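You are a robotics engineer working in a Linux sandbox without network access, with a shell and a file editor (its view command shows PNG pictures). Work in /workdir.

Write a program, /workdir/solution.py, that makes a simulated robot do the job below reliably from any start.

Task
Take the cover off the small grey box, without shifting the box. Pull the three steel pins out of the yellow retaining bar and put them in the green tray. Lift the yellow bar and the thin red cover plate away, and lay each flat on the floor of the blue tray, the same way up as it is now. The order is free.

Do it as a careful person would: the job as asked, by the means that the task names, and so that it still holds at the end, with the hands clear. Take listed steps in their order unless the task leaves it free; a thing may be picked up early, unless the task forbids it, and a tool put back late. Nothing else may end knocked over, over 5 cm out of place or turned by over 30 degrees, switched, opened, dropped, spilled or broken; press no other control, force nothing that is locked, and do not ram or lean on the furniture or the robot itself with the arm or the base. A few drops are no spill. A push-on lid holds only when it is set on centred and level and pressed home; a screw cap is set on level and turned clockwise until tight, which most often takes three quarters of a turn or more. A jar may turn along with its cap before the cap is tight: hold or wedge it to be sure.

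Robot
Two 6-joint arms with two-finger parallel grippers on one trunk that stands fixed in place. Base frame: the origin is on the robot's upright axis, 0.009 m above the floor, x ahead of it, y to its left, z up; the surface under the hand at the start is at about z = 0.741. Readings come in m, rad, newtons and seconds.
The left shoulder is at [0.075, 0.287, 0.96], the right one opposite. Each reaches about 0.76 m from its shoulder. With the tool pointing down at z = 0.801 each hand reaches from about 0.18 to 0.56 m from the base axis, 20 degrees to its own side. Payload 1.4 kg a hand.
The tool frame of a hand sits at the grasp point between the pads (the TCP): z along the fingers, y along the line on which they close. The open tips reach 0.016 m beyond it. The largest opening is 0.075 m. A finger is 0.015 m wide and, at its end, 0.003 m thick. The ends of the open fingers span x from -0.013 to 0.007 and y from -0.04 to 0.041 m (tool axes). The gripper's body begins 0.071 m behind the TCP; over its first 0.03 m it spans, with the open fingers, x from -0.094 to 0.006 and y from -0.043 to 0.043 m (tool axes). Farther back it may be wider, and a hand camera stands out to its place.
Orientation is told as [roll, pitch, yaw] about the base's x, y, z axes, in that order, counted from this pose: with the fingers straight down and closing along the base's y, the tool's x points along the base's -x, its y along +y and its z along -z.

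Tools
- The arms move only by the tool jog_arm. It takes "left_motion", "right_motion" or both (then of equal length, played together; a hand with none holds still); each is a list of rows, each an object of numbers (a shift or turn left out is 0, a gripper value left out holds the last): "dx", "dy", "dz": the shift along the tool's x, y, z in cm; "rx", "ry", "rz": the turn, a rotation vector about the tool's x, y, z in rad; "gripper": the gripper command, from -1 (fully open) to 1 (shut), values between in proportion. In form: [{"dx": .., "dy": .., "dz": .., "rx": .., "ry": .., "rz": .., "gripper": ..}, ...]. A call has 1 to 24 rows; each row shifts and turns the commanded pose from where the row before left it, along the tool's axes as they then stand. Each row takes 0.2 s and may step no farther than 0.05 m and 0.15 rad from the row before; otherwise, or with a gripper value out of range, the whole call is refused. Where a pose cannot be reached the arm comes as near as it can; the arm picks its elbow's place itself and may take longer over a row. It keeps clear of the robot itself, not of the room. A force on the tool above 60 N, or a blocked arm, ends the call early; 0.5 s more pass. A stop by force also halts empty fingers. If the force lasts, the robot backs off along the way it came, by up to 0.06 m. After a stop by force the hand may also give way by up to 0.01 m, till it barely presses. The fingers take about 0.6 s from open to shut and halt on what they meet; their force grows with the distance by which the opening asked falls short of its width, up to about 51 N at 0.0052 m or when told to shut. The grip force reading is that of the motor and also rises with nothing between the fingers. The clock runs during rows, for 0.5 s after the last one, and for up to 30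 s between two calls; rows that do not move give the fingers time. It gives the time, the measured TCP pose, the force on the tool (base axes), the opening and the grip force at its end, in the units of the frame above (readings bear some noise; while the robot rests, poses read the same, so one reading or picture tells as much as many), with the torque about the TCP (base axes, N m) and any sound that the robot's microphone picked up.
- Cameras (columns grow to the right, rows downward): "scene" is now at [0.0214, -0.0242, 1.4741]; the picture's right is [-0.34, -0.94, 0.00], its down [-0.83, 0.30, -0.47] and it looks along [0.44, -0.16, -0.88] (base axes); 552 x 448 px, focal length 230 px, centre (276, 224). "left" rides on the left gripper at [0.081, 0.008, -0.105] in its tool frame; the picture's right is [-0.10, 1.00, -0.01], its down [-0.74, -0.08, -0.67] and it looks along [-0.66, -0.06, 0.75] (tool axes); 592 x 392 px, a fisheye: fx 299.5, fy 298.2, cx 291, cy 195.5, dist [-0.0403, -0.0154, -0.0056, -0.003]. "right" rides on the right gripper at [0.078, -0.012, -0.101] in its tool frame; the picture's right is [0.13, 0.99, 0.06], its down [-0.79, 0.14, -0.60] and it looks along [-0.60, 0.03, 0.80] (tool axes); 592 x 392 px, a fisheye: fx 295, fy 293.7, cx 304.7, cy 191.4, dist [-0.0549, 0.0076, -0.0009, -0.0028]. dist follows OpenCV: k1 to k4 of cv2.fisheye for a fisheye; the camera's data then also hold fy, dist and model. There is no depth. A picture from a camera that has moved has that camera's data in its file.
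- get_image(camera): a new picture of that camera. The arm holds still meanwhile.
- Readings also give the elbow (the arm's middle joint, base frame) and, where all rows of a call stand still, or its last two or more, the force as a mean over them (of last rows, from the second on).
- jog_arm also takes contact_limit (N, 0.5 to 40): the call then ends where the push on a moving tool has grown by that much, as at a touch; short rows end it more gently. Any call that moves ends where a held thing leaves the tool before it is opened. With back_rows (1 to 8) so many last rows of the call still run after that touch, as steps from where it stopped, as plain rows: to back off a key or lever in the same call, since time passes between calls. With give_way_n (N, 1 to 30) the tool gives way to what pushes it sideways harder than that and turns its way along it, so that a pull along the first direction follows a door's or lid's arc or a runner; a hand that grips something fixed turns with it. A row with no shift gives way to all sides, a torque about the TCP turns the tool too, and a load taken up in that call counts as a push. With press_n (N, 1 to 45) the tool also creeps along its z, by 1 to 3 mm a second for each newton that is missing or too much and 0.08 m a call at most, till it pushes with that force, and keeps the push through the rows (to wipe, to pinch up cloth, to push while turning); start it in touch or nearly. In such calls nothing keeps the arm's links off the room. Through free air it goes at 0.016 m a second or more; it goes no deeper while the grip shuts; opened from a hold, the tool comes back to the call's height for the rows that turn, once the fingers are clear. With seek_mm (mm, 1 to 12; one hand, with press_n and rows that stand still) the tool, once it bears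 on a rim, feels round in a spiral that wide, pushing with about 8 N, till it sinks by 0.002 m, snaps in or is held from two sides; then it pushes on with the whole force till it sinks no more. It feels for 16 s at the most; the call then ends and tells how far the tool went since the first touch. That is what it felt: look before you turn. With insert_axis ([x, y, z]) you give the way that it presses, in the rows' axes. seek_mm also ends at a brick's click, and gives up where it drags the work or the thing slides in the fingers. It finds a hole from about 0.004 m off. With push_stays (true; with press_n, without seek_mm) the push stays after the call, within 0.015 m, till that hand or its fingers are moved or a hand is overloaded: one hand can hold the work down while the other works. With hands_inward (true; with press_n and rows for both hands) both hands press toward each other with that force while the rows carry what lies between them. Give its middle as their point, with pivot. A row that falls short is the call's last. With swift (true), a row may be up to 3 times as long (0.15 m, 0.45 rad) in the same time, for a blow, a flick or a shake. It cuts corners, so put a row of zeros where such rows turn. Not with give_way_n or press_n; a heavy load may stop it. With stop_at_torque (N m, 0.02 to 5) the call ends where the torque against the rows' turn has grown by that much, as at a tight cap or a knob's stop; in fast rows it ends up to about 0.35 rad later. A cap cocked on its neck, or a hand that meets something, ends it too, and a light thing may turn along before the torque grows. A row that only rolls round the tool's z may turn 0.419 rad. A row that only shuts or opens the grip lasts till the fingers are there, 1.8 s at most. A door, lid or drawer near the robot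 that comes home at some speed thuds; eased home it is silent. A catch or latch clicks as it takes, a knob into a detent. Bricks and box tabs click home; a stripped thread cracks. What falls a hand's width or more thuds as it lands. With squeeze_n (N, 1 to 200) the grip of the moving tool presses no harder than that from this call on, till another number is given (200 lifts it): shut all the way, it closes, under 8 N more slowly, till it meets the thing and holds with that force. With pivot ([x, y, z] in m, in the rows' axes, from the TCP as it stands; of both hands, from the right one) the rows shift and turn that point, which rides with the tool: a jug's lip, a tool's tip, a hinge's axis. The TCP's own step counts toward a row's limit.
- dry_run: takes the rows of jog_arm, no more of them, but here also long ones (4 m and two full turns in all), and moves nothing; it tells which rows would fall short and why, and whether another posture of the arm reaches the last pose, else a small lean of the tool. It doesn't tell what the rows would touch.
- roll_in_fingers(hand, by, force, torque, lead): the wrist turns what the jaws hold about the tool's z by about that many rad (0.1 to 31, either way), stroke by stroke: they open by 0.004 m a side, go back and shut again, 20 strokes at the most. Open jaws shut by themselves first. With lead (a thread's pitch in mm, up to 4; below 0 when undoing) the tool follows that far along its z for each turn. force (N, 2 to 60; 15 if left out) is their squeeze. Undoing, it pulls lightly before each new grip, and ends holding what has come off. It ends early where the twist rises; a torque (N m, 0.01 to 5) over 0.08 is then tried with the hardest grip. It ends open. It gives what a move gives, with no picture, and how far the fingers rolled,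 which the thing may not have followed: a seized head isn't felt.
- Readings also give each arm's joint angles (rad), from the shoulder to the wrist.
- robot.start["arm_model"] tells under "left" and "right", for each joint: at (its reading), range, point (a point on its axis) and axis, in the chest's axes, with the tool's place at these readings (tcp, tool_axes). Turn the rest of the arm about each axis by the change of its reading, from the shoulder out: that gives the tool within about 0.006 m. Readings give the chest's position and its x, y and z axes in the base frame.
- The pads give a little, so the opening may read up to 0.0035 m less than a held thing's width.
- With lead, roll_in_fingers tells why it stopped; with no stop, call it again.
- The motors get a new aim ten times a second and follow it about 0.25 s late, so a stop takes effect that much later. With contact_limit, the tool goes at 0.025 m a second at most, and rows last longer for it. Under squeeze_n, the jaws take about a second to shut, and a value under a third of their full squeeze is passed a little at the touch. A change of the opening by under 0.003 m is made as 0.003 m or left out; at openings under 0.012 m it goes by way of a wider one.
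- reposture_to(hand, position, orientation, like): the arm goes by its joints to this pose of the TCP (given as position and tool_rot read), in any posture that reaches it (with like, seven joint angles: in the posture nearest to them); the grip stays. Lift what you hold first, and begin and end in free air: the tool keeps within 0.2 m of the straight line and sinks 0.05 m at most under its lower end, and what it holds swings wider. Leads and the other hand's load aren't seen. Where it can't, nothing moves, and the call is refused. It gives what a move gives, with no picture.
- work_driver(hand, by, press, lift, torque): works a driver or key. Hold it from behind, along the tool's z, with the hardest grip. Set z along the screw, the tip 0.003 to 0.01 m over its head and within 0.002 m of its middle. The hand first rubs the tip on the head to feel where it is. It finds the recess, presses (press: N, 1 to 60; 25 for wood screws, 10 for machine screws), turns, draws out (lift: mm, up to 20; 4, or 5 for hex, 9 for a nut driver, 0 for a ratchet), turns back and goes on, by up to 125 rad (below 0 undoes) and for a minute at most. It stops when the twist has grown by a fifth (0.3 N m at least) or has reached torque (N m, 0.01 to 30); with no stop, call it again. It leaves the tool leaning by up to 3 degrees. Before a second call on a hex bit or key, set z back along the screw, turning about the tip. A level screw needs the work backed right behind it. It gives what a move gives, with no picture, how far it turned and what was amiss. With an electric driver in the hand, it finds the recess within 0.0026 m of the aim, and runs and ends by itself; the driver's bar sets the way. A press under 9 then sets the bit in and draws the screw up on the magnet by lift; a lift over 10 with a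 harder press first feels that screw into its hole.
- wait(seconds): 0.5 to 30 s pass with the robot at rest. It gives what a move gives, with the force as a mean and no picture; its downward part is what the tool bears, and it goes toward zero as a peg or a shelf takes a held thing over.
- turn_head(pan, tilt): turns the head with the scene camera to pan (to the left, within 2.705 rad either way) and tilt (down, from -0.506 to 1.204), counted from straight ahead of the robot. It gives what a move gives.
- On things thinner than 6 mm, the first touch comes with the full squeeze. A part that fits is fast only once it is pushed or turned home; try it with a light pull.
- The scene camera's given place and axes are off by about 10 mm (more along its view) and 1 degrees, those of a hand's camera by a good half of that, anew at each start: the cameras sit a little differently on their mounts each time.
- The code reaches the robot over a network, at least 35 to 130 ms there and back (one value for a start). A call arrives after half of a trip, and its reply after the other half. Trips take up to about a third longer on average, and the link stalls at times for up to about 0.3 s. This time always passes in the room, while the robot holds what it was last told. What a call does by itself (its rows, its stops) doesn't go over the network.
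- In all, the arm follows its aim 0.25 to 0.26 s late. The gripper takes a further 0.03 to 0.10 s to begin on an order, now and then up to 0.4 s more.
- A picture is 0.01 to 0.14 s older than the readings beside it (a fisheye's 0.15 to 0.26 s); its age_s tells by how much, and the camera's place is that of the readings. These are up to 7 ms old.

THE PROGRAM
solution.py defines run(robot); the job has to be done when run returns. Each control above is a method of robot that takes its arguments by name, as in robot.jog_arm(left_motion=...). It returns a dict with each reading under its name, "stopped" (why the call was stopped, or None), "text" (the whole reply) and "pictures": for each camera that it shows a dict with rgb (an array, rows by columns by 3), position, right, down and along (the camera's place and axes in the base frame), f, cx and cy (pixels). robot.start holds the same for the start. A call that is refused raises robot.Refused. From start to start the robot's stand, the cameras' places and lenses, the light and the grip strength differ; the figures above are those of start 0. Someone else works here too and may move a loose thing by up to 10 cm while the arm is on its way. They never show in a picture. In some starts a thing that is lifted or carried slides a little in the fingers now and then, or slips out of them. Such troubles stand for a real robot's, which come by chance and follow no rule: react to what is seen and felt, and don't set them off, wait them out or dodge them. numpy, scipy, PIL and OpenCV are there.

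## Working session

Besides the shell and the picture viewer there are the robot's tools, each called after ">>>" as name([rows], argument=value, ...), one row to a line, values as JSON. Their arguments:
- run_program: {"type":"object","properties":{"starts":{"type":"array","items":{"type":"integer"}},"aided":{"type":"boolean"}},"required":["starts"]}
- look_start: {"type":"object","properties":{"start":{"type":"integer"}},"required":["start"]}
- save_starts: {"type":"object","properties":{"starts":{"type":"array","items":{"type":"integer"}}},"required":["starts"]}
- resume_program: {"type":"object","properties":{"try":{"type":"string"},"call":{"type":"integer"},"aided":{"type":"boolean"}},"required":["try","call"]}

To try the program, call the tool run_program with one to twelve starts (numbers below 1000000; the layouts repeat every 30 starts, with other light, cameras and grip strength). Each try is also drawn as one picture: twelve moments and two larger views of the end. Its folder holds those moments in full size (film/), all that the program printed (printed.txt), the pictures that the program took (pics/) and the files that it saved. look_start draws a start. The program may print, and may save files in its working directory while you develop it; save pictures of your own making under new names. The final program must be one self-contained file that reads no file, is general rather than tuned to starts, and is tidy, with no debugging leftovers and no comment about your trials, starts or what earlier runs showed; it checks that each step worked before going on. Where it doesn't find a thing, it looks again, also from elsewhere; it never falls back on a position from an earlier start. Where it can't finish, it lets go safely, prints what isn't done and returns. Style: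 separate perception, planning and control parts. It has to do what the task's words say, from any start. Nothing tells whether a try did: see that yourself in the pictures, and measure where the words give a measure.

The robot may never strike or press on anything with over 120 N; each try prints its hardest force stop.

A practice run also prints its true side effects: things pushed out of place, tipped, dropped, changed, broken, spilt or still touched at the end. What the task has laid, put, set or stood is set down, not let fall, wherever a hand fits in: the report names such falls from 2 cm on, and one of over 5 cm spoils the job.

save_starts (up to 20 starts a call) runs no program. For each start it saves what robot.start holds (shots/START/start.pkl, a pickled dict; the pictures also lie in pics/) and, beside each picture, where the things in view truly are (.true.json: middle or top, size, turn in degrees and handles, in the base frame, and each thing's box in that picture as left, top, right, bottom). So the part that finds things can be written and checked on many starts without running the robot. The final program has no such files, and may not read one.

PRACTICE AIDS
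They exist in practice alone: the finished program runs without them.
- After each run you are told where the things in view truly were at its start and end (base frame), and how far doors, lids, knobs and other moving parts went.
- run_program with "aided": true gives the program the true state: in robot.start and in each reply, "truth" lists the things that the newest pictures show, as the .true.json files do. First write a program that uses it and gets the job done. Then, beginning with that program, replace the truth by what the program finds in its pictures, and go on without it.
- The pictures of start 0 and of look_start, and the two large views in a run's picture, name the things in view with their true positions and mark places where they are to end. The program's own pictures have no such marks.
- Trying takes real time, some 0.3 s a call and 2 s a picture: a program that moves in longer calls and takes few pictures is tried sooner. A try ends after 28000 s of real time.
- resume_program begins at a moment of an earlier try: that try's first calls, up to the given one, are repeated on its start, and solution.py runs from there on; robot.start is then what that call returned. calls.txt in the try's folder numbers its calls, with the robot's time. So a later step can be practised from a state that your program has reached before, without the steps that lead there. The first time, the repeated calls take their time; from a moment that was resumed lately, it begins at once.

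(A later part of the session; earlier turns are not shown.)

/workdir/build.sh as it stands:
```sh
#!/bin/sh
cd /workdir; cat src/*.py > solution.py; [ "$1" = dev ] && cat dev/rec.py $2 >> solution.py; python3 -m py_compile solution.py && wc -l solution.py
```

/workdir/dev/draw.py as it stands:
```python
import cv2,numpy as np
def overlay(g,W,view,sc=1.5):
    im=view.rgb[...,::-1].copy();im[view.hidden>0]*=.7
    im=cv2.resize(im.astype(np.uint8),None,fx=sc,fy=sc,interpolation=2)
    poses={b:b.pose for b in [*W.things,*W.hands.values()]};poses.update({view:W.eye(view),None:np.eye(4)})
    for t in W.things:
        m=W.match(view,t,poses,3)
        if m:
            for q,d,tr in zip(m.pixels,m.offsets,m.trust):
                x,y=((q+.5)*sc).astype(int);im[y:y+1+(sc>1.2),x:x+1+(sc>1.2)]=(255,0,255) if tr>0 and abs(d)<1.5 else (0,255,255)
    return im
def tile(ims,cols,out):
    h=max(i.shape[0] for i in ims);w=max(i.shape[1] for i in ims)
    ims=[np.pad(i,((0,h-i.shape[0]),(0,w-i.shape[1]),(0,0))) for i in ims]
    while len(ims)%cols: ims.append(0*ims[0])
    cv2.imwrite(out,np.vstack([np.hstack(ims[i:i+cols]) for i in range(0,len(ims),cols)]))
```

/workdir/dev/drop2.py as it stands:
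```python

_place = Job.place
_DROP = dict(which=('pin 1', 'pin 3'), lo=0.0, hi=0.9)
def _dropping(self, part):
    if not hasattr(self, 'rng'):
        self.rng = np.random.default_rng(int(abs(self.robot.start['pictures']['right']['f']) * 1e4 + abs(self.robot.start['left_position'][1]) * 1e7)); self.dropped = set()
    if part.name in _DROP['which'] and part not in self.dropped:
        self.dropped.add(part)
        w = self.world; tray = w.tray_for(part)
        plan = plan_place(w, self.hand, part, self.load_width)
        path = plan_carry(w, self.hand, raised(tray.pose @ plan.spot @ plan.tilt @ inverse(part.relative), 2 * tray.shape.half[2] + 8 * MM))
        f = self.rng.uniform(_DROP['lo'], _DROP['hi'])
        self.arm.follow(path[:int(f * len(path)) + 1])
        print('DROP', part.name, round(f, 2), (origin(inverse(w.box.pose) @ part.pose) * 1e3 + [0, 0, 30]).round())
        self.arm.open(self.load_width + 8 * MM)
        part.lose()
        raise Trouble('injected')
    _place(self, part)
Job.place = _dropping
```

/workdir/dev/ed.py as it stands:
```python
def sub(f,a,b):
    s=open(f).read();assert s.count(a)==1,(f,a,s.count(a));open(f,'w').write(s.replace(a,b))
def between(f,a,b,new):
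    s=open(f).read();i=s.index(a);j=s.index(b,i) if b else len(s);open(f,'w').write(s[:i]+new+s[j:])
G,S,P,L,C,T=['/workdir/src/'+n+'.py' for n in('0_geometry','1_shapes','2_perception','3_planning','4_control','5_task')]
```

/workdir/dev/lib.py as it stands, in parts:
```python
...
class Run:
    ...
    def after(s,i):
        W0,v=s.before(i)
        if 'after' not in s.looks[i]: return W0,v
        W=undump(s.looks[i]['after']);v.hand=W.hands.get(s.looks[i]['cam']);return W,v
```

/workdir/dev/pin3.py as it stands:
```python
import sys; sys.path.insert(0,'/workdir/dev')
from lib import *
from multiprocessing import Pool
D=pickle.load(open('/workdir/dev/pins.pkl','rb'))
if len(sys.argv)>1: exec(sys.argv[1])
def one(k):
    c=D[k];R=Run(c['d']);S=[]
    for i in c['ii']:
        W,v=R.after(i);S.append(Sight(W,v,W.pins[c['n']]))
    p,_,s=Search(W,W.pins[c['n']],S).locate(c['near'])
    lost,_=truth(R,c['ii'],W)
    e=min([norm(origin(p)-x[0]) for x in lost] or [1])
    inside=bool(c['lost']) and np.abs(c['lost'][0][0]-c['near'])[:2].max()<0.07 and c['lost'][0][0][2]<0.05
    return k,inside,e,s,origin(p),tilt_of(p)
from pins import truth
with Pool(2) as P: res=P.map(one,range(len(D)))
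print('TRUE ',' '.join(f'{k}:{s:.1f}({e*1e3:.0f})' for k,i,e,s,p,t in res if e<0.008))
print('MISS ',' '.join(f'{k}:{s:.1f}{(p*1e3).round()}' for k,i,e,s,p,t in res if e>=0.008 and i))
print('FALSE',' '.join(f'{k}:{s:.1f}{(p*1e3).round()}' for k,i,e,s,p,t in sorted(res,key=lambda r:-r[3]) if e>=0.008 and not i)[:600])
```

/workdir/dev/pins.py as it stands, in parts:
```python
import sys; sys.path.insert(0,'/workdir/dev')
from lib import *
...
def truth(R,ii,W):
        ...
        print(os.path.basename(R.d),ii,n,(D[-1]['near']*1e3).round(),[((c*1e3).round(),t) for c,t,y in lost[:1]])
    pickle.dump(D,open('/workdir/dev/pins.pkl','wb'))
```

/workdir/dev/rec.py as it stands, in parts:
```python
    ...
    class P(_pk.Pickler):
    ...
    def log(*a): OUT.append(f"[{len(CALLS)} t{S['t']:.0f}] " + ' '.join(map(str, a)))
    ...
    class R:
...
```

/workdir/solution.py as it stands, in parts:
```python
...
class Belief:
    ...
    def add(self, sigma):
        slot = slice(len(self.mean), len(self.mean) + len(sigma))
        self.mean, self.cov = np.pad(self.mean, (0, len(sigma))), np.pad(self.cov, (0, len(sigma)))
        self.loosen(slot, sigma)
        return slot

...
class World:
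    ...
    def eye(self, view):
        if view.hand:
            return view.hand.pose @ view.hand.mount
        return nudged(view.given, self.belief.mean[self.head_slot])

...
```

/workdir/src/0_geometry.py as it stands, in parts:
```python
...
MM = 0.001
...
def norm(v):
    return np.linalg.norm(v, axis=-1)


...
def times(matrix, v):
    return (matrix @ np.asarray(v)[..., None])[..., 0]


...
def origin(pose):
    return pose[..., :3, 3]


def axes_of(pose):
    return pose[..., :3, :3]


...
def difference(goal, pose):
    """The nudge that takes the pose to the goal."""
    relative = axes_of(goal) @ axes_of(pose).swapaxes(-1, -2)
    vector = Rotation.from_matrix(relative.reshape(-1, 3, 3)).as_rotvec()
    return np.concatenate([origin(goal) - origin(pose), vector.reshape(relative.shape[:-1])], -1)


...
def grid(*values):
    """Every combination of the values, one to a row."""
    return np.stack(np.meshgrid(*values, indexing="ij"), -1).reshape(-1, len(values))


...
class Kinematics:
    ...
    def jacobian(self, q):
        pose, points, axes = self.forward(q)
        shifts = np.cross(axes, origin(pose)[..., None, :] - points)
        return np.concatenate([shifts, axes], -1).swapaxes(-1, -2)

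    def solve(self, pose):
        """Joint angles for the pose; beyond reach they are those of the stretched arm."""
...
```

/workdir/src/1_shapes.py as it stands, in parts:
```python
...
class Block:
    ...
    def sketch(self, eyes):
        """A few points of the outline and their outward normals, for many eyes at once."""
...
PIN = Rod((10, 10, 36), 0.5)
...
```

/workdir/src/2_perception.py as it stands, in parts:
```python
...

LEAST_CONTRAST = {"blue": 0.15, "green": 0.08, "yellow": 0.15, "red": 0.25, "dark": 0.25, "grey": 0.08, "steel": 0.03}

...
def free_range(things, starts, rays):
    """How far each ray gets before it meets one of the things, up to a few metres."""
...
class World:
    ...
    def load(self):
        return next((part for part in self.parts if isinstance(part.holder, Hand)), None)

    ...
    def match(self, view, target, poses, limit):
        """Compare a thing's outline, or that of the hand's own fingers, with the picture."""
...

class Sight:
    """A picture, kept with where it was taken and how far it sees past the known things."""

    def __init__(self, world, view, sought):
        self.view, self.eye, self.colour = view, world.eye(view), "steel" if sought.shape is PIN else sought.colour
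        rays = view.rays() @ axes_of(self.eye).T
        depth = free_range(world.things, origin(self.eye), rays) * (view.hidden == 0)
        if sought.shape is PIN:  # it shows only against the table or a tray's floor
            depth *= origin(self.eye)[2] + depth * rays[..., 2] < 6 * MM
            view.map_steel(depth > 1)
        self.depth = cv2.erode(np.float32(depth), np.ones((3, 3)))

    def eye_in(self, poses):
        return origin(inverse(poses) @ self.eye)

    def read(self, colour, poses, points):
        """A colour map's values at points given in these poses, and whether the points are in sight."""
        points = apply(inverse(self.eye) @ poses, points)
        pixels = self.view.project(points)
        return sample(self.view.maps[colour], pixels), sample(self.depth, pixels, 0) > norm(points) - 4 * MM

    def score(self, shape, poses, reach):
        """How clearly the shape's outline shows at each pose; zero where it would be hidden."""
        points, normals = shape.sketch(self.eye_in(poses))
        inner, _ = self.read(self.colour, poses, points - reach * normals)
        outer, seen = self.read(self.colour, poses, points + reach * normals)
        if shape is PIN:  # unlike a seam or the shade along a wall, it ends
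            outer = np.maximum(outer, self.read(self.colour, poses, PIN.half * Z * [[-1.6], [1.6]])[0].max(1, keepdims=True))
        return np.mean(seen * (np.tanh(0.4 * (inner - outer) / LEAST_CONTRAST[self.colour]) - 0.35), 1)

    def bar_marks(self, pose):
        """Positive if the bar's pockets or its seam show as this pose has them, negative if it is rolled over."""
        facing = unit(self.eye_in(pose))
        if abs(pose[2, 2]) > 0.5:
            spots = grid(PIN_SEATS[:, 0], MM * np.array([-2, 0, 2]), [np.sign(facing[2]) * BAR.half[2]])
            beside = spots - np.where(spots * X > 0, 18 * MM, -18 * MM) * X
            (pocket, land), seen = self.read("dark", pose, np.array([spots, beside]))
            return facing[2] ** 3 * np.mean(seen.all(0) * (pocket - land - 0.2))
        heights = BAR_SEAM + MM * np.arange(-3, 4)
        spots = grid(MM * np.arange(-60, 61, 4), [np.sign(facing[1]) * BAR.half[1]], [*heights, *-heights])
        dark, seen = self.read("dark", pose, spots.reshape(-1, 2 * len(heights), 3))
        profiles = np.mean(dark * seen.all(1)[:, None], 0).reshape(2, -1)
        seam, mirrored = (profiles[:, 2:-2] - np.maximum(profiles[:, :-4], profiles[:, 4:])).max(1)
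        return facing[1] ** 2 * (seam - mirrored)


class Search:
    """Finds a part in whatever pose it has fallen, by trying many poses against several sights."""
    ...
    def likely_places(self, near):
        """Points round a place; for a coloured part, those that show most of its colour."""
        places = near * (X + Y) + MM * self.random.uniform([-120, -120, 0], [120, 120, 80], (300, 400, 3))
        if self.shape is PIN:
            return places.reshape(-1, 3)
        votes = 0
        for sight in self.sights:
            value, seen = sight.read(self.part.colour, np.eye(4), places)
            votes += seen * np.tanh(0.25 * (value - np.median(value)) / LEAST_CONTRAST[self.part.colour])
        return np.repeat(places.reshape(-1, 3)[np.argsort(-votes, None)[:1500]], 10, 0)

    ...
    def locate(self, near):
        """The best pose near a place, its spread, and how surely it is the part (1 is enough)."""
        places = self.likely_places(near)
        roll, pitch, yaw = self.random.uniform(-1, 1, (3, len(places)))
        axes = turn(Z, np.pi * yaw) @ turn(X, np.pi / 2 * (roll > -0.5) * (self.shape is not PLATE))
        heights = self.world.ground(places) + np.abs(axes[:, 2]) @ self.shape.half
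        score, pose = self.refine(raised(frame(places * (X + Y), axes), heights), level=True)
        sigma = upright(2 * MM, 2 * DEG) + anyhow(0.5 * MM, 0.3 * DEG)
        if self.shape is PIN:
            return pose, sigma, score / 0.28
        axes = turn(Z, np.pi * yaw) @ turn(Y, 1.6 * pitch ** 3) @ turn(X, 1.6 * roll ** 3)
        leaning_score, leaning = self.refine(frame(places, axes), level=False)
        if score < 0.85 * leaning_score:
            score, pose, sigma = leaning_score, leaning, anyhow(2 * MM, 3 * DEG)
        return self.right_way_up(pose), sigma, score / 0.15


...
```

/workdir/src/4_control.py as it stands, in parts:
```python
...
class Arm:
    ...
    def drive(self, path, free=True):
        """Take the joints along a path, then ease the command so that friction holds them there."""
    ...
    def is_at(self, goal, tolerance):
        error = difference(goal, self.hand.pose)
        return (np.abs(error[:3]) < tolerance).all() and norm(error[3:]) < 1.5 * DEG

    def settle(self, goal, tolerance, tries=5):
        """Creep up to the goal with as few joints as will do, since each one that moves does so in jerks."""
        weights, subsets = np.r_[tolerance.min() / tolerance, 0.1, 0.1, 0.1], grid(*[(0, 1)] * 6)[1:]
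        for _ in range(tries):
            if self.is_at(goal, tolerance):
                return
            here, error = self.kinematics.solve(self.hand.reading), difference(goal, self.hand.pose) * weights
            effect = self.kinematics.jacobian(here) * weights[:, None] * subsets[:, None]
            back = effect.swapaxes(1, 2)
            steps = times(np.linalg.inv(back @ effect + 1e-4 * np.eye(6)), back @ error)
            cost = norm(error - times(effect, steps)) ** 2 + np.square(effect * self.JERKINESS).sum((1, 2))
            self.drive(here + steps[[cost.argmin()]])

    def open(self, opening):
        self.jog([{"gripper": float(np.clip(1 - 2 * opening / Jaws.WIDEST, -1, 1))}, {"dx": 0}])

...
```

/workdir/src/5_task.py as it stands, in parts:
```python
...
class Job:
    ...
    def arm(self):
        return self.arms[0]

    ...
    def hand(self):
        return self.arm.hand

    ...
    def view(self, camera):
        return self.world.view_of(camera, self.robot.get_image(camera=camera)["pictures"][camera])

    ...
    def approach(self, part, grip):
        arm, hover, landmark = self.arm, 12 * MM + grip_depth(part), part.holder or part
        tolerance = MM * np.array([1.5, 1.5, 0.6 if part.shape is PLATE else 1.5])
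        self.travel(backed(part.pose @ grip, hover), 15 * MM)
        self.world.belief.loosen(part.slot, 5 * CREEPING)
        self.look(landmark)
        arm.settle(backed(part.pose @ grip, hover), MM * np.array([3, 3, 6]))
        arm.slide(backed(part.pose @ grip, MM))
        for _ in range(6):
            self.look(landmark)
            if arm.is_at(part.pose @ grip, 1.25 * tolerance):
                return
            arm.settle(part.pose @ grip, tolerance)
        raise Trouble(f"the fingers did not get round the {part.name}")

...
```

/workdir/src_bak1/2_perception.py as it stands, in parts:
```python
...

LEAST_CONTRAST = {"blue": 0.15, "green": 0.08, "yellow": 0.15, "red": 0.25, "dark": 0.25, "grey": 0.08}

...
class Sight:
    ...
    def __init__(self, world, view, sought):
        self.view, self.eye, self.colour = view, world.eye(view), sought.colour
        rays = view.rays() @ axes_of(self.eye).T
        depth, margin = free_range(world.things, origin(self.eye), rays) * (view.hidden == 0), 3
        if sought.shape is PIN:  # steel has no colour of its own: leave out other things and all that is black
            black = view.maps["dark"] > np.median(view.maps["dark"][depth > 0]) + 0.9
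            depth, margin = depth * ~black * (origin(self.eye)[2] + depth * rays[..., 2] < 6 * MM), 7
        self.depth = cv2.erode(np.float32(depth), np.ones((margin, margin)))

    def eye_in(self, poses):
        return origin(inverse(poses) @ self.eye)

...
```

```bash
cd /workdir && cat > dev/pin4.py <<'E'
import sys; sys.path.insert(0,'/workdir/dev')
from lib import *
import lib
from pins import truth
from multiprocessing import Pool
D=pickle.load(open('/workdir/dev/pins.pkl','rb'))
def mk(lc,ring,ends,edge,margin):
    def score(self,shape,poses,reach):
        points,normals=shape.sketch(self.eye_in(poses))
        inner,si=self.read('steel',poses,points-reach*normals)
        outer,seen=self.read('steel',poses,points+reach*normals)
        drop=inner-outer
        if edge:
            a,_=self.read('grey',poses,points-reach*normals);b,_=self.read('grey',poses,points+reach*normals)
            drop=(drop+np.abs(a-b).max(-1))/2
        v=seen*(np.tanh(0.4*drop/lc)-0.35)
        w=np.r_[ends,ends,np.ones(12)]
        s=v@w/w.sum()
        if ring: s=s-ring*np.abs(v[:,2:8].mean(1)-v[:,8:].mean(1))/2
        return s
    return score,margin
V={'base':mk(.03,0,1,0,3),'e3m7':mk(.03,0,3,0,7),'e3m7r':mk(.03,.5,3,0,7),'e3m7rE':mk(.03,.5,3,1,7),'e3m11r':mk(.04,.5,3,0,11)}
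def lp(self,near):
    places = near * (X + Y) + MM * self.random.uniform([-120, -120, 0], [120, 120, 40], (300, 400, 3))
    votes=0
    for s in self.sights:
        value,seen=s.read('steel',np.eye(4),places);votes+=seen*np.tanh(0.25*(value-np.median(value))/0.03)
    return np.repeat(places.reshape(-1,3)[np.argsort(-votes,None)[:1500]],10,0)
Search.likely_places=lp
def one(k):
    c=D[k];R=Run(c['d']);S=[]
    for i in c['ii']:
        W,v=R.after(i);S.append(Sight(W,v,W.pins[c['n']]))
    lost,_=truth(R,c['ii'],W);d0=[s.depth for s in S];out={}
    inside=bool(c['lost']) and np.abs(c['lost'][0][0]-c['near'])[:2].max()<0.07 and c['lost'][0][0][2]<0.05
    for n,(f,m) in V.items():
        Sight.score=f
        for s,d in zip(S,d0): s.depth=cv2.erode(d,np.ones((m-2,m-2)))
        p,_,s=Search(W,W.pins[c['n']],S).locate(c['near'])
        out[n]=k,inside,min([norm(origin(p)-x[0]) for x in lost] or [1]),s,origin(p)
    return out
with Pool(2) as P: RES=P.map(one,range(len(D)))
for n in V:
    res=[r[n] for r in RES];print(n)
    print(' TRUE ',sum(e<0.008 for k,i,e,s,p in res),' '.join(f'{k}:{s:.1f}' for k,i,e,s,p in res if e<0.008))
    print(' MISS ',' '.join(f'{k}:{s:.1f}' for k,i,e,s,p in res if e>=0.008 and i))
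    print(' FALSE',' '.join(f'{k}:{s:.1f}{(p*1e3).round()}' for k,i,e,s,p in sorted(res,key=lambda r:-r[3]) if e>=0.008 and not i)[:200])
E
time OMP_NUM_THREADS=1 python3 dev/pin4.py
```

```text
base
 TRUE  27 26:0.8 34:1.8 35:1.8 36:1.8 37:1.8 40:0.7 47:1.2 48:1.3 53:1.2 55:1.1 56:1.3 57:1.1 62:0.9 64:1.2 65:1.0 66:0.8 69:1.0 72:1.9 73:1.9 90:1.5 91:1.5 92:1.7 93:1.5 94:1.5 95:1.6 96:1.7 97:1.3
 MISS  11:1.1 21:0.8 30:0.9 38:1.7 39:1.7 41:0.7 71:0.9
 FALSE 33:1.6[427. 277.   5.] 5:1.3[661. -43.   9.] 18:1.2[ 630. -204.    9.] 27:1.2[ 629. -204.    9.] 88:1.2[605. -30.   9.] 42:1.1[489. 115.   5.] 86:1.1[ 494. -139.    5.] 19:1.1[620. -12.   9.] 4:1.1[ 5
e3m7
 TRUE  38 11:0.6 12:0.7 17:0.7 21:0.4 26:0.9 34:1.9 35:1.9 36:1.8 37:1.9 38:1.4 39:1.5 40:0.5 47:1.2 48:1.3 50:0.7 53:1.3 55:1.2 56:1.3 57:1.2 59:0.6 62:1.0 64:1.3 65:1.1 66:1.0 68:0.5 69:1.2 70:0.7 71:1.0 72:1.9 73:1.9 90:1.4 91:1.5 92:1.8 93:1.5 94:1.6 95:1.7 96:1.7 97:1.5
 MISS  30:0.5 41:0.5
 FALSE 33:1.5[441. 295.   5.] 42:1.1[488. 115.   5.] 20:1.0[ 520. -130.    5.] 4:1.0[ 532. -134.    5.] 15:0.9[317.  44.   5.] 32:0.9[442. 294.   5.] 45:0.9[370. -39.   9.] 27:0.9[ 518. -131.    9.] 24:0.8[3
e3m7r
 TRUE  35 12:0.7 15:0.4 17:0.6 21:0.3 24:0.5 26:0.7 29:0.5 34:1.8 35:1.7 36:1.7 37:1.7 47:1.0 48:1.1 50:0.5 53:1.1 55:0.9 56:1.1 57:0.9 62:0.8 64:1.0 65:1.0 66:0.6 69:0.8 70:0.6 71:0.8 72:1.8 73:1.8 90:1.3 91:1.4 92:1.7 93:1.2 94:1.3 95:1.4 96:1.6 97:1.2
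 MISS  11:0.3 30:0.5 38:1.3 39:1.2 40:0.4 41:0.5
 FALSE 33:1.5[441. 295.   5.] 45:0.8[370. -39.   9.] 42:0.8[488. 115.   5.] 27:0.6[ 518. -112.    9.] 77:0.6[246.  81.   5.] 79:0.6[ 493. -120.    9.] 43:0.6[296.  63.   5.] 20:0.6[ 520. -128.    9.] 87:0.6[
e3m7rE
 TRUE  48 11:1.0 12:0.8 15:0.7 17:0.8 18:0.7 21:0.9 24:0.7 26:1.0 27:0.6 29:0.7 30:0.8 34:1.9 35:1.7 36:1.9 37:1.7 38:1.9 39:1.9 40:0.9 47:1.6 48:1.3 50:1.1 51:0.9 52:1.3 53:1.1 55:1.2 56:1.4 57:1.3 59:1.1 60:0.8 61:1.3 62:1.1 64:1.1 65:1.5 66:1.1 68:1.1 69:1.3 70:1.7 71:1.6 72:2.0 73:2.1 90:1.8 91:1.9 92:2.0 93:1.8 94:1.9 95:2.1 96:2.3 97:2.2
 MISS  41:0.8
 FALSE 33:1.6[448. 302.   5.] 46:1.2[ 266. -166.    5.] 2:1.1[571. 360.   5.] 44:1.1[ 265. -182.    5.] 10:1.1[554. 344.   5.] 45:1.0[284.  63.   5.] 14:1.0[325. 180.   5.] 43:1.0[276. -78.   5.] 23:1.0[412.
e3m11r
 TRUE  39 11:0.3 12:0.4 15:0.4 17:0.4 21:0.2 24:0.3 26:0.6 29:0.2 34:1.4 35:1.4 36:1.3 37:1.4 47:0.8 48:0.8 50:0.4 51:0.2 53:0.8 55:0.7 56:0.9 57:0.8 59:0.4 62:0.6 64:0.8 65:0.8 66:0.3 68:0.3 69:0.6 70:0.5 71:0.6 72:1.4 73:1.4 90:0.9 91:1.0 92:1.3 93:0.9 94:0.7 95:1.2 96:1.2 97:0.9
 MISS  30:0.3 38:1.0 39:1.1 40:0.4 41:0.3
 FALSE 33:1.2[441. 295.   5.] 42:0.5[488. 115.   5.] 45:0.5[370. -38.   9.] 77:0.4[246.  81.   5.] 46:0.3[341. -94.   9.] 43:0.3[296.  63.   5.] 20:0.3[441. -11.   5.] 44:0.3[370. -42.   9.] 61:0.3[448.  16.
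real	5m9.898s
user	9m28.967s
sys	0m14.710s
```

```bash
cd /workdir && cp src_bak1/2_perception.py src/2_perception.py && python3 - <<'E'
import sys; sys.path.insert(0,'dev')
from ed import *
sub(P,'''"grey": 0.08}''','''"grey": 0.08, "steel": 0.03}''')
between(P,"        self.view, self.eye, self.colour = view","    def eye_in",'''        self.view, self.eye, self.colour = view, world.eye(view), sought.colour
        rays = view.rays() @ axes_of(self.eye).T
        depth, margin = free_range(world.things, origin(self.eye), rays) * (view.hidden == 0), 3
        if sought.shape is PIN:
            low = origin(self.eye)[2] + depth * rays[..., 2] < 6 * MM
            view.maps["steel"], foreign = find_steel(view, bare=depth > 1)
            self.colour, depth, margin = "steel", depth * low * ~foreign, 7
        self.depth = cv2.erode(np.float32(depth), np.ones((margin, margin)))

''')
sub(P,'''class Sight:''','''def find_steel(view, bare):
    """Steel has no colour of its own: map what stands out, and mask what is too black or too colourful."""
    off_table = view.maps["grey"] - np.median(view.maps["grey"][bare], 0)
    off_surroundings = view.maps["grey"] - np.log(cv2.medianBlur(np.uint8(view.rgb), 45) + np.float32(15))
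    odd = np.minimum(*(np.abs(off.mean(2)) + 5 * off.std(2) for off in (off_table, off_surroundings)))
    foreign = np.uint8(bare & ((off_table.max(2) < -0.8) | (off_table.std(2) > 0.12)))
    foreign = cv2.dilate(cv2.erode(foreign, np.ones((4, 4))), np.ones((15, 15)))
    return cv2.GaussianBlur(np.minimum(odd, 0.3), (0, 0), 1), foreign > 0


class Sight:''')
between(P,"    def score(self, shape, poses, reach):","    def bar_marks",'''    def score(self, shape, poses, reach):
        """How clearly the shape's outline shows at each pose; zero where it would be hidden."""
        points, normals = shape.sketch(self.eye_in(poses))

        def step_in(colour):
            outer, seen = self.read(colour, poses, points + reach * normals)
            return self.read(colour, poses, points - reach * normals)[0] - outer, seen

        step, seen = step_in(self.colour)
        if shape is PIN:
            step = (step + np.abs(step_in("grey")[0]).max(-1)) / 2
        marks = seen * (np.tanh(0.4 * step / LEAST_CONTRAST[self.colour]) - 0.35)
        if shape is not PIN:
            return marks.mean(1)
        ends, sides = marks[:, :2], marks[:, 2:].reshape(len(poses), 2, -1).mean(2)
        return (ends.mean(1) + sides.sum(1)) / 3 - np.ptp(sides, axis=1) / 4  # shade has no ends and one side

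''')
between(P,'''        """Points round a place; for a coloured''',"        votes = 0",'''        """The points round a place that show most of the part's colour."""
        places = near * (X + Y) + MM * self.random.uniform([-120, -120, 0], [120, 120, 80], (300, 400, 3))
''')
sub(P,"score / 0.28","score / 0.23")
E
time OMP_NUM_THREADS=1 python3 dev/pin3.py
```

```text
multiprocessing.pool.RemoteTraceback: 
"""
Traceback (most recent call last):
  File "/workdir/dev/pin3.py", line 10, in one
    p,_,s=Search(W,W.pins[c['n']],S).locate(c['near'])
          ~~~~~~~~~~~~~~~~~~~~~~~~~~~~~~~~~^^^^^^^^^^^
  File "/workdir/src/2_perception.py", line 609, in locate
    places = self.likely_places(near)
  File "/workdir/src/2_perception.py", line 580, in likely_places
    votes += seen * np.tanh(0.25 * (value - np.median(value)) / LEAST_CONTRAST[self.part.colour])
             ~~~~~^~~~~~~~~~~~~~~~~~~~~~~~~~~~~~~~~~~~~~~~~~~~~~~~~~~~~~~~~~~~~~~~~~~~~~~~~~~~~~~
ValueError: operands could not be broadcast together with shapes (300,400) (300,400,3) 
"""

The above exception was the direct cause of the following exception:

Traceback (most recent call last):
  File "/workdir/dev/pin3.py", line 16, in <module>
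    with Pool(2) as P: res=P.map(one,range(len(D)))
                           ~~~~~^^^^^^^^^^^^^^^^^^^
ValueError: operands could not be broadcast together with shapes (300,400) (300,400,3) 

real	0m5.911s
user	0m10.779s
sys	0m0.527s
```

```bash
cd /workdir && python3 - <<'E'
import sys; sys.path.insert(0,'dev')
from ed import *
sub(P,"sight.read(self.part.colour,","sight.read(sight.colour,")
sub(P,"LEAST_CONTRAST[self.part.colour]","LEAST_CONTRAST[sight.colour]")
E
time OMP_NUM_THREADS=1 python3 dev/pin3.py
```

```text
TRUE  11:1.2(1) 12:0.9(1) 15:0.8(1) 17:1.0(0) 18:0.8(2) 21:1.1(1) 24:0.9(1) 26:1.2(0) 27:0.8(2) 29:0.8(1) 30:0.9(0) 34:2.4(1) 35:2.1(2) 36:2.3(1) 37:2.1(2) 38:2.3(1) 39:2.3(2) 40:1.1(3) 47:1.9(1) 48:1.5(1) 50:1.3(1) 51:1.0(2) 52:1.6(1) 53:1.4(1) 55:1.4(1) 56:1.7(1) 57:1.5(1) 59:1.3(1) 60:0.9(1) 61:1.6(1) 62:1.3(1) 64:1.4(1) 65:1.9(1) 66:1.0(1) 68:1.3(1) 69:1.0(1) 70:2.0(1) 71:1.9(1) 72:2.4(1) 73:2.5(1) 90:2.2(1) 91:2.3(2) 92:2.5(3) 93:2.2(3) 94:2.3(5) 95:2.6(4) 96:2.7(6) 97:2.7(6)
MISS  41:0.9[468. -75.   5.]
FALSE 6:1.0[846. 251.   5.] 45:1.0[370. -39.   9.] 42:0.9[479. 108.   5.] 10:0.9[392. 242.   5.] 79:0.8[ 493. -120.    9.] 43:0.8[371. -40.   9.] 44:0.8[371. -40.   9.] 2:0.8[391. 245.   5.] 20:0.7[ 520. -128.    9.] 0:0.7[ 535. -117.    5.] 46:0.7[370. -38.   9.] 63:0.7[568. -46.   9.] 78:0.7[ 492. -126.    9.] 87:0.7[ 492. -126.    9.] 4:0.6[ 534. -118.    9.] 54:0.6[571. -47.   9.] 19:0.6[ 517. -111.    5.] 86:0.6[ 492. -139.    5.] 77:0.6[246.  81.   5.] 80:0.6[547. -70.   9.] 85:0.6[316.  64.   9.] 76:0.6[317.  62.   9.] 84:0.6[314.  72.   9.] 82:0.6[526. -81.  19.] 88:0.5[546. -68.   9.] 1:0.5
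real	2m19.329s
user	4m14.580s
sys	0m6.304s
```

```bash
cd /workdir && python3 - <<'E'
import glob,re,collections
C=collections.Counter()
for f in sorted(glob.glob('runs/01[3-8]*/log.txt')):
    part=None;seq=[];last=None
    for l in open(f):
        n=int(re.match(r'\[(\d+)',l).group(1)) if l.startswith('[') else None
        if 'plan_pick' in l: part=l.split('plan_pick ')[1].split()[0];seq=[];last=None
        if "'approach', 'look'" in l:
            if last is not None: seq.append((n-last-1)//2)
            last=n
        if ('] shut' in l or 'did not get round' in l) and seq:
            C[part,tuple(seq[1:])]+=1;seq=[]
for p in ('pin','yellow','red'):
    print(p,sum(v for k,v in C.items() if k[0]==p),[(k[1],v) for k,v in C.items() if k[0]==p and 5 in k[1]], collections.Counter({n:sum(v for k,v in C.items() if k[0]==p and len(k[1])==n) for n in range(7)}))
E
```

```text
pin 95 [((5,), 2), ((5, 2), 2), ((5, 5, 5, 5, 5), 1), ((2, 5), 1)] Counter({0: 46, 1: 42, 5: 4, 2: 3, 3: 0, 4: 0, 6: 0})
yellow 41 [((5,), 1)] Counter({1: 23, 0: 18, 2: 0, 3: 0, 4: 0, 5: 0, 6: 0})
red 46 [((1, 5, 1), 1), ((5, 5, 2), 1), ((5, 1), 2), ((5, 3), 1), ((5,), 1)] Counter({1: 33, 0: 6, 2: 4, 3: 2, 4: 1, 5: 0, 6: 0})
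```

```bash
cd /workdir && python3 - <<'E'
import glob,re,collections
for f in sorted(glob.glob('runs/01[3-8]*/log.txt')):
    part=None;seq=[];last=None
    for l in open(f):
        n=int(re.match(r'\[(\d+)',l).group(1)) if l.startswith('[') else None
        if 'plan_pick' in l: part=l.strip();seq=[];last=None
        if "'approach', 'look'" in l:
            if last is not None: seq.append((n-last-1)//2)
            last=n
        if ('] shut' in l or 'did not get round' in l) and seq:
            if len(seq)>4 or seq.count(5)>1: print(f[5:16],seq,part[:110],l.strip()[:70])
            seq=[]
E
```

```text
016_start15 [1, 5, 5, 2] [163 t272] plan_pick red plate right cost 9.92 w 40/60 lean 45/45 head 85/55 grip [-11.5   0.   15.3] spot [36 [198 t325] shut [(0.039, 14.4)]
016_start29 [12, 5, 5, 5, 5, 5] [134 t203] plan_pick pin 1 right cost 1.81 w 10/30 lean 30/30 head 118/105 grip [ 0.  14.9 -4. ] spot [-24.    [232 t304] PRINT Trouble: the fingers did not get round the pin 1
016_start29 [12, 6, 7, 7, 8, 7] [236 t309] plan_pick pin 1 right cost 1.81 w 10/30 lean 30/30 head 118/105 grip [-0.  14.9 -4. ] spot [-24.    [361 t431] PRINT Trouble: the fingers did not get round the pin 1
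016_start29 [11, 7, 7, 7, 7, 7] [366 t437] plan_pick pin 1 right cost 1.81 w 10/30 lean 30/30 head 118/105 grip [-0.  14.9 -4. ] spot [-24.    [491 t542] PRINT Trouble: the fingers did not get round the pin 1
016_start29 [11, 7, 7, 7, 7, 7] [496 t548] plan_pick pin 1 right cost 1.81 w 10/30 lean 30/30 head 118/105 grip [-0.  14.9 -4. ] spot [-24.    [621 t653] PRINT Trouble: the fingers did not get round the pin 1
018_start36 [1, 2, 1, 1, 1] [265 t467] plan_pick red plate right cost 3.17 w 40/60 lean 20/20 head 43/43 grip [-1.2  0.  16.7] spot [36. 3 [287 t498] shut [(0.0391, 11.5)]
```

```bash
cd /workdir && python3 - <<'E'
import sys; sys.path.insert(0,'dev')
from ed import *
between(C,"    def settle(self","    def open(self",'''    def creep(self, goal, tolerance):
        """A step to the goal with as few joints as will do, since each one that moves does so in jerks."""
        weights, subsets = np.r_[tolerance.min() / tolerance, 0.1, 0.1, 0.1], grid(*[(0, 1)] * 6)[1:]
        here, error = self.kinematics.solve(self.hand.reading), difference(goal, self.hand.pose) * weights
        effect = self.kinematics.jacobian(here) * weights[:, None] * subsets[:, None]
        back = effect.swapaxes(1, 2)
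        steps = times(np.linalg.inv(back @ effect + 1e-4 * np.eye(6)), back @ error)
        cost = norm(error - times(effect, steps)) ** 2 + np.square(effect * self.JERKINESS).sum((1, 2))
        self.drive(here + steps[[cost.argmin()]])

    def settle(self, goal, tolerance):
        """Creep up to the goal; tells whether the hand got there or nearly."""
        lag = self.lag.values.copy()
        for _ in range(5):
            if not self.is_at(goal, tolerance):
                self.creep(goal, tolerance)
        near = (np.abs(origin(goal - self.hand.pose)) < tolerance + 2 * MM).all()
        if not near:  # it was not friction that held the hand back
            self.lag.values = lag
        return near

''')
sub(T,'''            arm.settle(part.pose @ grip, tolerance)
        raise Trouble''','''            if not arm.settle(part.pose @ grip, tolerance):
                break
        self.doubted.add(part)
        raise Trouble''')
E
./build.sh dev dev/drop2.py
```

```text
1826 solution.py
```

>>> run_program(starts=[43,45,46,48,49,50], aided=true)

```text
start 43: the program ran to its end; ended at 645 s after 356 calls; force stops 0; side effects: dowel pin was let fall 3 cm into its place; picture: runs/020_start43/film.png
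truly, at the start (base frame, m): dowel pin middle [0.525, 0.04, 0.831], turned -130.0 degrees; pass tray top [0.389, 0.081, 0.749], turned -40.0 degrees; dowel pin middle [0.489, -0.003, 0.831], turned -130.0 degrees; dowel pin middle [0.453, -0.046, 0.831], turned -130.0 degrees; dowel pin holder middle [0.489, -0.003, 0.817], turned -130.0 degrees; workpiece tray top [0.612, -0.105, 0.749], turned -130.0 degrees; blank plate middle [0.489, -0.003, 0.807], turned -130.0 degrees; controller module middle [0.489, -0.003, 0.775], turned -40.0 degrees; pass tray middle [0.389, 0.081, 0.757], turned -40.0 degrees; cap screw middle [0.52, 0.241, 0.752], turned -153.0 degrees; workpiece tray middle [0.612, -0.105, 0.752], turned -130.0 degrees
truly, at the end (base frame, m): dowel pin middle [0.416, 0.1, 0.767], turned -130.0 degrees; pass tray top [0.389, 0.081, 0.749], turned -40.0 degrees; dowel pin middle [0.42, 0.057, 0.767], turned -131.0 degrees; dowel pin middle [0.374, 0.062, 0.767], turned -117.0 degrees; dowel pin holder middle [0.614, -0.103, 0.757], turned -170.0 degrees; workpiece tray top [0.612, -0.105, 0.749], turned -130.0 degrees; blank plate middle [0.62, -0.151, 0.751], turned -145.0 degrees; controller module middle [0.491, -0.001, 0.775], turned -41.0 degrees; cap screw middle [0.52, 0.241, 0.752], turned -153.0 degrees; pass tray middle [0.389, 0.081, 0.757], turned -40.0 degrees
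DROP pin 1 0.27 [-46.  35. 102.]
Trouble: injected
DROP pin 3 0.64 [-0. 91. 54.]
Trouble: injected
Trouble: not found: pin 3
Trouble: not found: pin 3
Not done: the pin 3 was not seen lying properly in the green tray.

start 45: the program ran to its end; ended at 568 s after 337 calls; force stops 0; side effects: none; picture: runs/020_start45/film.png
truly, at the start (base frame, m): dowel pin middle [0.514, 0.025, 0.839], turned -95.0 degrees; pass tray top [0.379, -0.02, 0.757], turned -5.0 degrees; dowel pin middle [0.509, -0.031, 0.839], turned -95.0 degrees; dowel pin middle [0.504, -0.087, 0.839], turned -95.0 degrees; dowel pin holder middle [0.509, -0.031, 0.825], turned -95.0 degrees; workpiece tray top [0.668, -0.044, 0.757], turned -95.0 degrees; blank plate middle [0.509, -0.031, 0.815], turned -95.0 degrees; controller module middle [0.509, -0.031, 0.783], turned -5.0 degrees; pass tray middle [0.379, -0.02, 0.766], turned -5.0 degrees; cap screw middle [0.466, 0.157, 0.76], turned -56.0 degrees; workpiece tray middle [0.668, -0.044, 0.76], turned -95.0 degrees
truly, at the end (base frame, m): dowel pin middle [0.386, 0.026, 0.762], turned -11.0 degrees; pass tray top [0.379, -0.02, 0.757], turned -5.0 degrees; dowel pin middle [0.379, -0.025, 0.762], turned -96.0 degrees; dowel pin middle [0.364, -0.058, 0.762], turned -149.0 degrees; dowel pin holder middle [0.669, -0.049, 0.765], turned -140.0 degrees; workpiece tray top [0.668, -0.044, 0.757], turned -95.0 degrees; blank plate middle [0.641, -0.006, 0.759], turned -125.0 degrees; controller module middle [0.509, -0.031, 0.783], turned -5.0 degrees; cap screw middle [0.466, 0.157, 0.76], turned -56.0 degrees; pass tray middle [0.379, -0.02, 0.766], turned -5.0 degrees
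DROP pin 1 0.88 [-28. 124.  51.]
Trouble: injected
DROP pin 3 0.2 [-12.  30. 106.]
Trouble: injected
Done: the pins are in the green tray, and the bar and the plate lie flat in the blue tray.

start 46: the program ran to its end; ended at 614 s after 357 calls; force stops 0; side effects: none; picture: runs/020_start46/film.png
truly, at the start (base frame, m): dowel pin middle [0.534, 0.061, 0.845], turned -129.0 degrees; pass tray top [0.398, 0.098, 0.763], turned -39.0 degrees; dowel pin middle [0.499, 0.017, 0.845], turned -129.0 degrees; dowel pin holder middle [0.499, 0.017, 0.831], turned -129.0 degrees; workpiece tray top [0.624, -0.083, 0.763], turned -129.0 degrees; blank plate middle [0.499, 0.017, 0.821], turned -129.0 degrees; controller module middle [0.499, 0.017, 0.789], turned -39.0 degrees; pass tray middle [0.398, 0.098, 0.771], turned -39.0 degrees; workpiece tray middle [0.624, -0.083, 0.766], turned -129.0 degrees
truly, at the end (base frame, m): dowel pin middle [0.426, 0.119, 0.781], turned -129.0 degrees; pass tray top [0.398, 0.098, 0.763], turned -39.0 degrees; dowel pin middle [0.401, 0.128, 0.768], turned -51.0 degrees; dowel pin middle [0.383, 0.078, 0.781], turned -128.0 degrees; dowel pin holder middle [0.627, -0.083, 0.771], turned -163.0 degrees; workpiece tray top [0.624, -0.083, 0.763], turned -129.0 degrees; blank plate middle [0.627, -0.134, 0.765], turned -143.0 degrees; controller module middle [0.51, 0.001, 0.789], turned -28.0 degrees; pass tray middle [0.398, 0.098, 0.771], turned -39.0 degrees; cap screw middle [0.643, 0.254, 0.766], turned -70.0 degrees
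DROP pin 1 0.42 [-46.  48.  79.]
Trouble: injected
DROP pin 3 0.3 [ 2. 44. 95.]
Trouble: injected
Trouble: the red plate does not show where it was
Trouble: the fingers have no good hold on the pin 3
Done: the pins are in the green tray, and the bar and the plate lie flat in the blue tray.

start 48: the program ran to its end; ended at 653 s after 380 calls; force stops 0; side effects: dowel pin was let fall 3 cm into its place; picture: runs/020_start48/film.png
truly, at the start (base frame, m): dowel pin middle [0.541, 0.016, 0.829], turned -136.0 degrees; pass tray top [0.411, 0.072, 0.747], turned -46.0 degrees; dowel pin middle [0.46, -0.061, 0.829], turned -136.0 degrees; dowel pin holder middle [0.501, -0.022, 0.815], turned -136.0 degrees; workpiece tray top [0.611, -0.138, 0.747], turned -136.0 degrees; blank plate middle [0.501, -0.022, 0.805], turned -136.0 degrees; controller module middle [0.501, -0.022, 0.773], turned -46.0 degrees; pass tray middle [0.411, 0.072, 0.755], turned -46.0 degrees; cap screw middle [0.584, 0.223, 0.75], turned -90.0 degrees; workpiece tray middle [0.611, -0.138, 0.75], turned -136.0 degrees
truly, at the end (base frame, m): dowel pin middle [0.393, 0.055, 0.765], turned -136.0 degrees; pass tray top [0.411, 0.072, 0.747], turned -46.0 degrees; dowel pin middle [0.429, 0.09, 0.765], turned -164.0 degrees; dowel pin middle [0.422, 0.005, 0.761], turned -136.0 degrees; dowel pin holder middle [0.615, -0.139, 0.755], turned -176.0 degrees; workpiece tray top [0.611, -0.138, 0.747], turned -136.0 degrees; blank plate middle [0.613, -0.189, 0.749], turned -151.0 degrees; controller module middle [0.5, -0.022, 0.773], turned -46.0 degrees; pass tray middle [0.411, 0.072, 0.755], turned -46.0 degrees; cap screw middle [0.584, 0.223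, 0.75], turned -90.0 degrees
DROP pin 1 0.62 [-39.  76.  56.]
Trouble: injected
Trouble: not found: pin 1
Trouble: not found: pin 1
DROP pin 3 0.57 [12. 66. 56.]
Trouble: injected
Not done: the pin 1 was not seen lying properly in the green tray.

start 49: the program ran to its end; ended at 734 s after 426 calls; force stops 0; side effects: none; picture: runs/020_start49/film.png
truly, at the start (base frame, m): dowel pin middle [0.49, 0.062, 0.84], turned -130.0 degrees; pass tray top [0.355, 0.103, 0.758], turned -40.0 degrees; dowel pin middle [0.418, -0.024, 0.84], turned -130.0 degrees; dowel pin holder middle [0.454, 0.019, 0.826], turned -130.0 degrees; workpiece tray top [0.576, -0.084, 0.758], turned -130.0 degrees; blank plate middle [0.454, 0.019, 0.816], turned -130.0 degrees; controller module middle [0.454, 0.019, 0.784], turned -40.0 degrees; pass tray middle [0.355, 0.103, 0.767], turned -40.0 degrees; workpiece tray middle [0.576, -0.084, 0.761], turned -130.0 degrees; cap screw middle [0.588, 0.258, 0.761], turned -150.0 degrees
truly, at the end (base frame, m): dowel pin middle [0.375, 0.128, 0.776], turned -130.0 degrees; pass tray top [0.355, 0.103, 0.758], turned -40.0 degrees; dowel pin middle [0.328, 0.059, 0.763], turned -130.0 degrees; dowel pin middle [0.353, 0.103, 0.763], turned -36.0 degrees; dowel pin holder middle [0.578, -0.082, 0.766], turned -170.0 degrees; workpiece tray top [0.576, -0.084, 0.758], turned -130.0 degrees; blank plate middle [0.582, -0.136, 0.76], turned -130.0 degrees; controller module middle [0.454, 0.019, 0.784], turned -40.0 degrees; pass tray middle [0.355, 0.103, 0.767], turned -40.0 degrees; cap screw middle [0.588, 0.258, 0.761], turned -150.0 degrees
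DROP pin 1 0.47 [-40.  61.  55.]
Trouble: injected
DROP pin 3 0.68 [-38.  78.  53.]
Trouble: injected
Trouble: stopped in row 9 (right hand): the held thing left the tool; the commanded pose is now the measured one
Trouble: the fingers have no good hold on the red plate
Trouble: stopped in row 23 (right hand): the held thing left the tool; the commanded pose is now the measured one
Done: the pins are in the green tray, and the bar and the plate lie flat in the blue tray.

start 50: the program ran to its end; ended at 1011 s after 585 calls; force stops 0; side effects: dowel was dropped, not set down; dowel pin was let fall 6 cm into its place; picture: runs/020_start50/film.png
truly, at the start (base frame, m): dowel pin middle [0.551, 0.062, 0.841], turned -138.0 degrees; pass tray top [0.422, 0.12, 0.759], turned -48.0 degrees; dowel pin holder middle [0.51, 0.024, 0.827], turned -138.0 degrees; workpiece tray top [0.618, -0.094, 0.759], turned -138.0 degrees; blank plate middle [0.51, 0.024, 0.817], turned -138.0 degrees; controller module middle [0.51, 0.024, 0.785], turned -48.0 degrees; pass tray middle [0.422, 0.12, 0.767], turned -48.0 degrees; workpiece tray middle [0.618, -0.094, 0.762], turned -138.0 degrees; cap screw middle [0.642, 0.287, 0.762], turned -123.0 degrees
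truly, at the end (base frame, m): dowel pin middle [0.431, 0.156, 0.777], turned -138.0 degrees; pass tray top [0.42, 0.124, 0.759], turned -48.0 degrees; dowel pin middle [0.464, 0.046, 0.773], turned -137.0 degrees; dowel pin middle [0.412, 0.114, 0.763], turned 133.0 degrees; dowel pin holder middle [0.616, -0.096, 0.767], turned 178.0 degrees; workpiece tray top [0.618, -0.094, 0.759], turned -138.0 degrees; blank plate middle [0.619, -0.044, 0.761], turned -137.0 degrees; controller module middle [0.51, 0.024, 0.785], turned -47.0 degrees; pass tray middle [0.42, 0.124, 0.767], turned -48.0 degrees; cap screw middle [0.642, 0.287, 0.762], turned -123.0 degrees
DROP pin 1 0.58 [-41.  65.  55.]
Trouble: injected
Trouble: the fingers did not get round the pin 1
Trouble: the fingers have no good hold on the pin 1
Trouble: stopped in row 1 (right hand): the held thing left the tool; the commanded pose is now the measured one
Trouble: the pin 1 does not show where it was
DROP pin 3 0.36 [-20.  47.  91.]
Trouble: injected
Trouble: not found: pin 3
Trouble: not found: pin 3
Not done: the pin 3 was not seen lying properly in the green tray.
```

```bash
cd /workdir && cat > dev/moved.py <<'E'
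import sys,pickle,glob,numpy as np
for d in sorted(glob.glob('/workdir/runs/'+sys.argv[1]+'*')):
    st,calls,looks=pickle.load(open(d+'/log.pkl','rb'));last={};o=[]
    for i,(n,k,r) in enumerate(calls):
        for t in r.get('truth',[]):
            if t['name'] in('controller module','pass tray','workpiece tray','cap screw') and 'centre' in t:
                c=np.array(t['centre'])
                if t['name'] in last and np.abs(c-last[t['name']]).max()>0.0015: o.append((i,t['name'][:4],((c-last[t['name']])*1e3).round()[:2].tolist()));last[t['name']]=c
                last.setdefault(t['name'],c)
    if o: print(d[-11:],o)
E
python3 dev/moved.py 0[12] | cut -c1-300; grep -A28 "DROP pin 3" runs/020_start46/log.txt | cut -c1-190 | tail -21
```

```text
[159 t269] look 42 ['search', 'look_at', 'look']  | gre:1.00/133 blu:0.98/60 gre:0.91/93 red:1.00/33 yel:0.99/140 pin1:0.68/19 pin2:0.49/72
[159 t269] LOCATE pin 3 [464.6  47.8   5. ] yaw 112 tilt 90 sure 1.9 cpu 1.7 []
[159 t269] plan_pick pin 3 right cost 5.99 w 10/18 lean 30/30 head 22/51 grip [  0.   14.9 -10.1] spot [16.  16.  -3.5] yaw 90 tilt 0 q3 1.38/1.39 cpu 0.1
[163 t281] look 43 ['pick', 'approach', 'look']  | gre:1.00/163 blu:1.00/76 gre:0.96/120 red:0.75/20 yel:0.86/84 pin1:0.99/124 pin2:0.74/69 pin3:0.65/86
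[166 t284] look 44 ['pick', 'approach', 'look'] MISSING red plate | gre:1.00/151 blu:1.00/77 gre:0.94/129 red:0.09/22 yel:0.96/54 pin1:0.93/135 pin2:0.76/68 pin3:0.56/66
[166 t284] PRINT Trouble: the red plate does not show where it was
[175 t301] SHIFTED ['yellow bar'] 376 526
[175 t301] look 45 ['confirm', 'look_at', 'look'] MISSING grey box red plate | gre:1.00/102 blu:0.99/133 gre:0.10/83 red:0.05/41 yel:1.00/150 pin1:0.95/57 pin2:0.92/49 pin3:0.80/54
[178 t307] look 46 ['confirm', 'look_at', 'look'] MISSING grey box red plate | gre:1.00/113 blu:0.99/92 gre:0.09/87 red:0.00/39 yel:0.97/152 pin1:0.88/48 pin2:0.91/44 pin3:0.75/32
[181 t312] look 47 ['confirm', 'look_at', 'look'] MISSING grey box red plate | gre:1.00/92 blu:0.99/87 gre:0.21/94 red:0.02/42 yel:0.99/148 pin1:- pin2:0.86/58 pin3:0.54/57
[186 t322] look 48 ['work', 'step', 'survey']  | gre:1.00/35 blu:1.00/39 gre:1.00/18 red:1.00/8 yel:0.81/32 pin1:0.93/14 pin2:1.00/14 pin3:0.79/14
[190 t330] look 49 ['confirm', 'look_at', 'look']  | gre:0.99/96 blu:0.99/133 gre:0.99/86 red:0.68/50 yel:0.94/148 pin1:0.94/54 pin2:0.92/48 pin3:0.69/52
[190 t330] plan_pick pin 3 right cost 2.92 w 10/18 lean 25/25 head 22/81 grip [-0.  15.  -3.2] spot [16.  16.  -3.5] yaw 120 tilt 0 q3 1.17/1.08 cpu 0.1
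[194 t340] look 50 ['pick', 'approach', 'look'] MISSING pin 3 | gre:1.00/148 blu:1.00/57 gre:0.95/96 red:0.90/29 yel:0.94/94 pin1:0.97/127 pin2:0.85/89 pin3:0.00/93
[197 t344] look 51 ['pick', 'approach', 'look'] MISSING pin 3 | gre:1.00/154 blu:1.00/69 gre:0.87/108 red:0.70/30 yel:0.87/68 pin1:0.98/136 pin2:0.86/92 pin3:0.01/89
[198 t346] shut [(0.0, 0.1)]
[199 t346] look 52 ['take', 'pick', 'look'] MISSING pin 3 | gre:1.00/154 blu:1.00/69 gre:0.91/118 red:0.75/40 yel:0.84/67 pin1:0.99/136 pin2:0.84/92 pin3:0.00/31
[199 t346] PRINT Trouble: the fingers have no good hold on the pin 3
[208 t363] look 53 ['confirm', 'look_at', 'look'] MISSING grey box pin 3 | gre:0.92/145 blu:0.90/107 gre:0.11/85 red:0.75/32 yel:0.75/124 pin1:0.88/66 pin2:0.82/55 pin3:0.00/58
[211 t368] look 54 ['confirm', 'look_at', 'look'] MISSING pin 3 | gre:0.91/117 blu:0.97/65 gre:0.42/88 red:0.88/67 yel:0.81/135 pin1:0.93/57 pin2:0.87/52 pin3:0.00/58
[214 t373] look 55 ['confirm', 'look_at', 'look'] MISSING grey box pin 3 | gre:0.98/149 blu:1.00/65 gre:0.26/88 red:0.70/30 yel:0.77/120 pin1:0.71/75 pin2:0.87/63 pin3:0.00/60Traceback (most recent call last):
  File "/workdir/dev/moved.py", line 3, in <module>
    st,calls,looks=pickle.load(open(d+'/log.pkl','rb'));last={};o=[]
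                               ~~~~^^^^^^^^^^^^^^^^^^^
FileNotFoundError: [Errno 2] No such file or directory: '/workdir/runs/010_start2/log.pkl'
```

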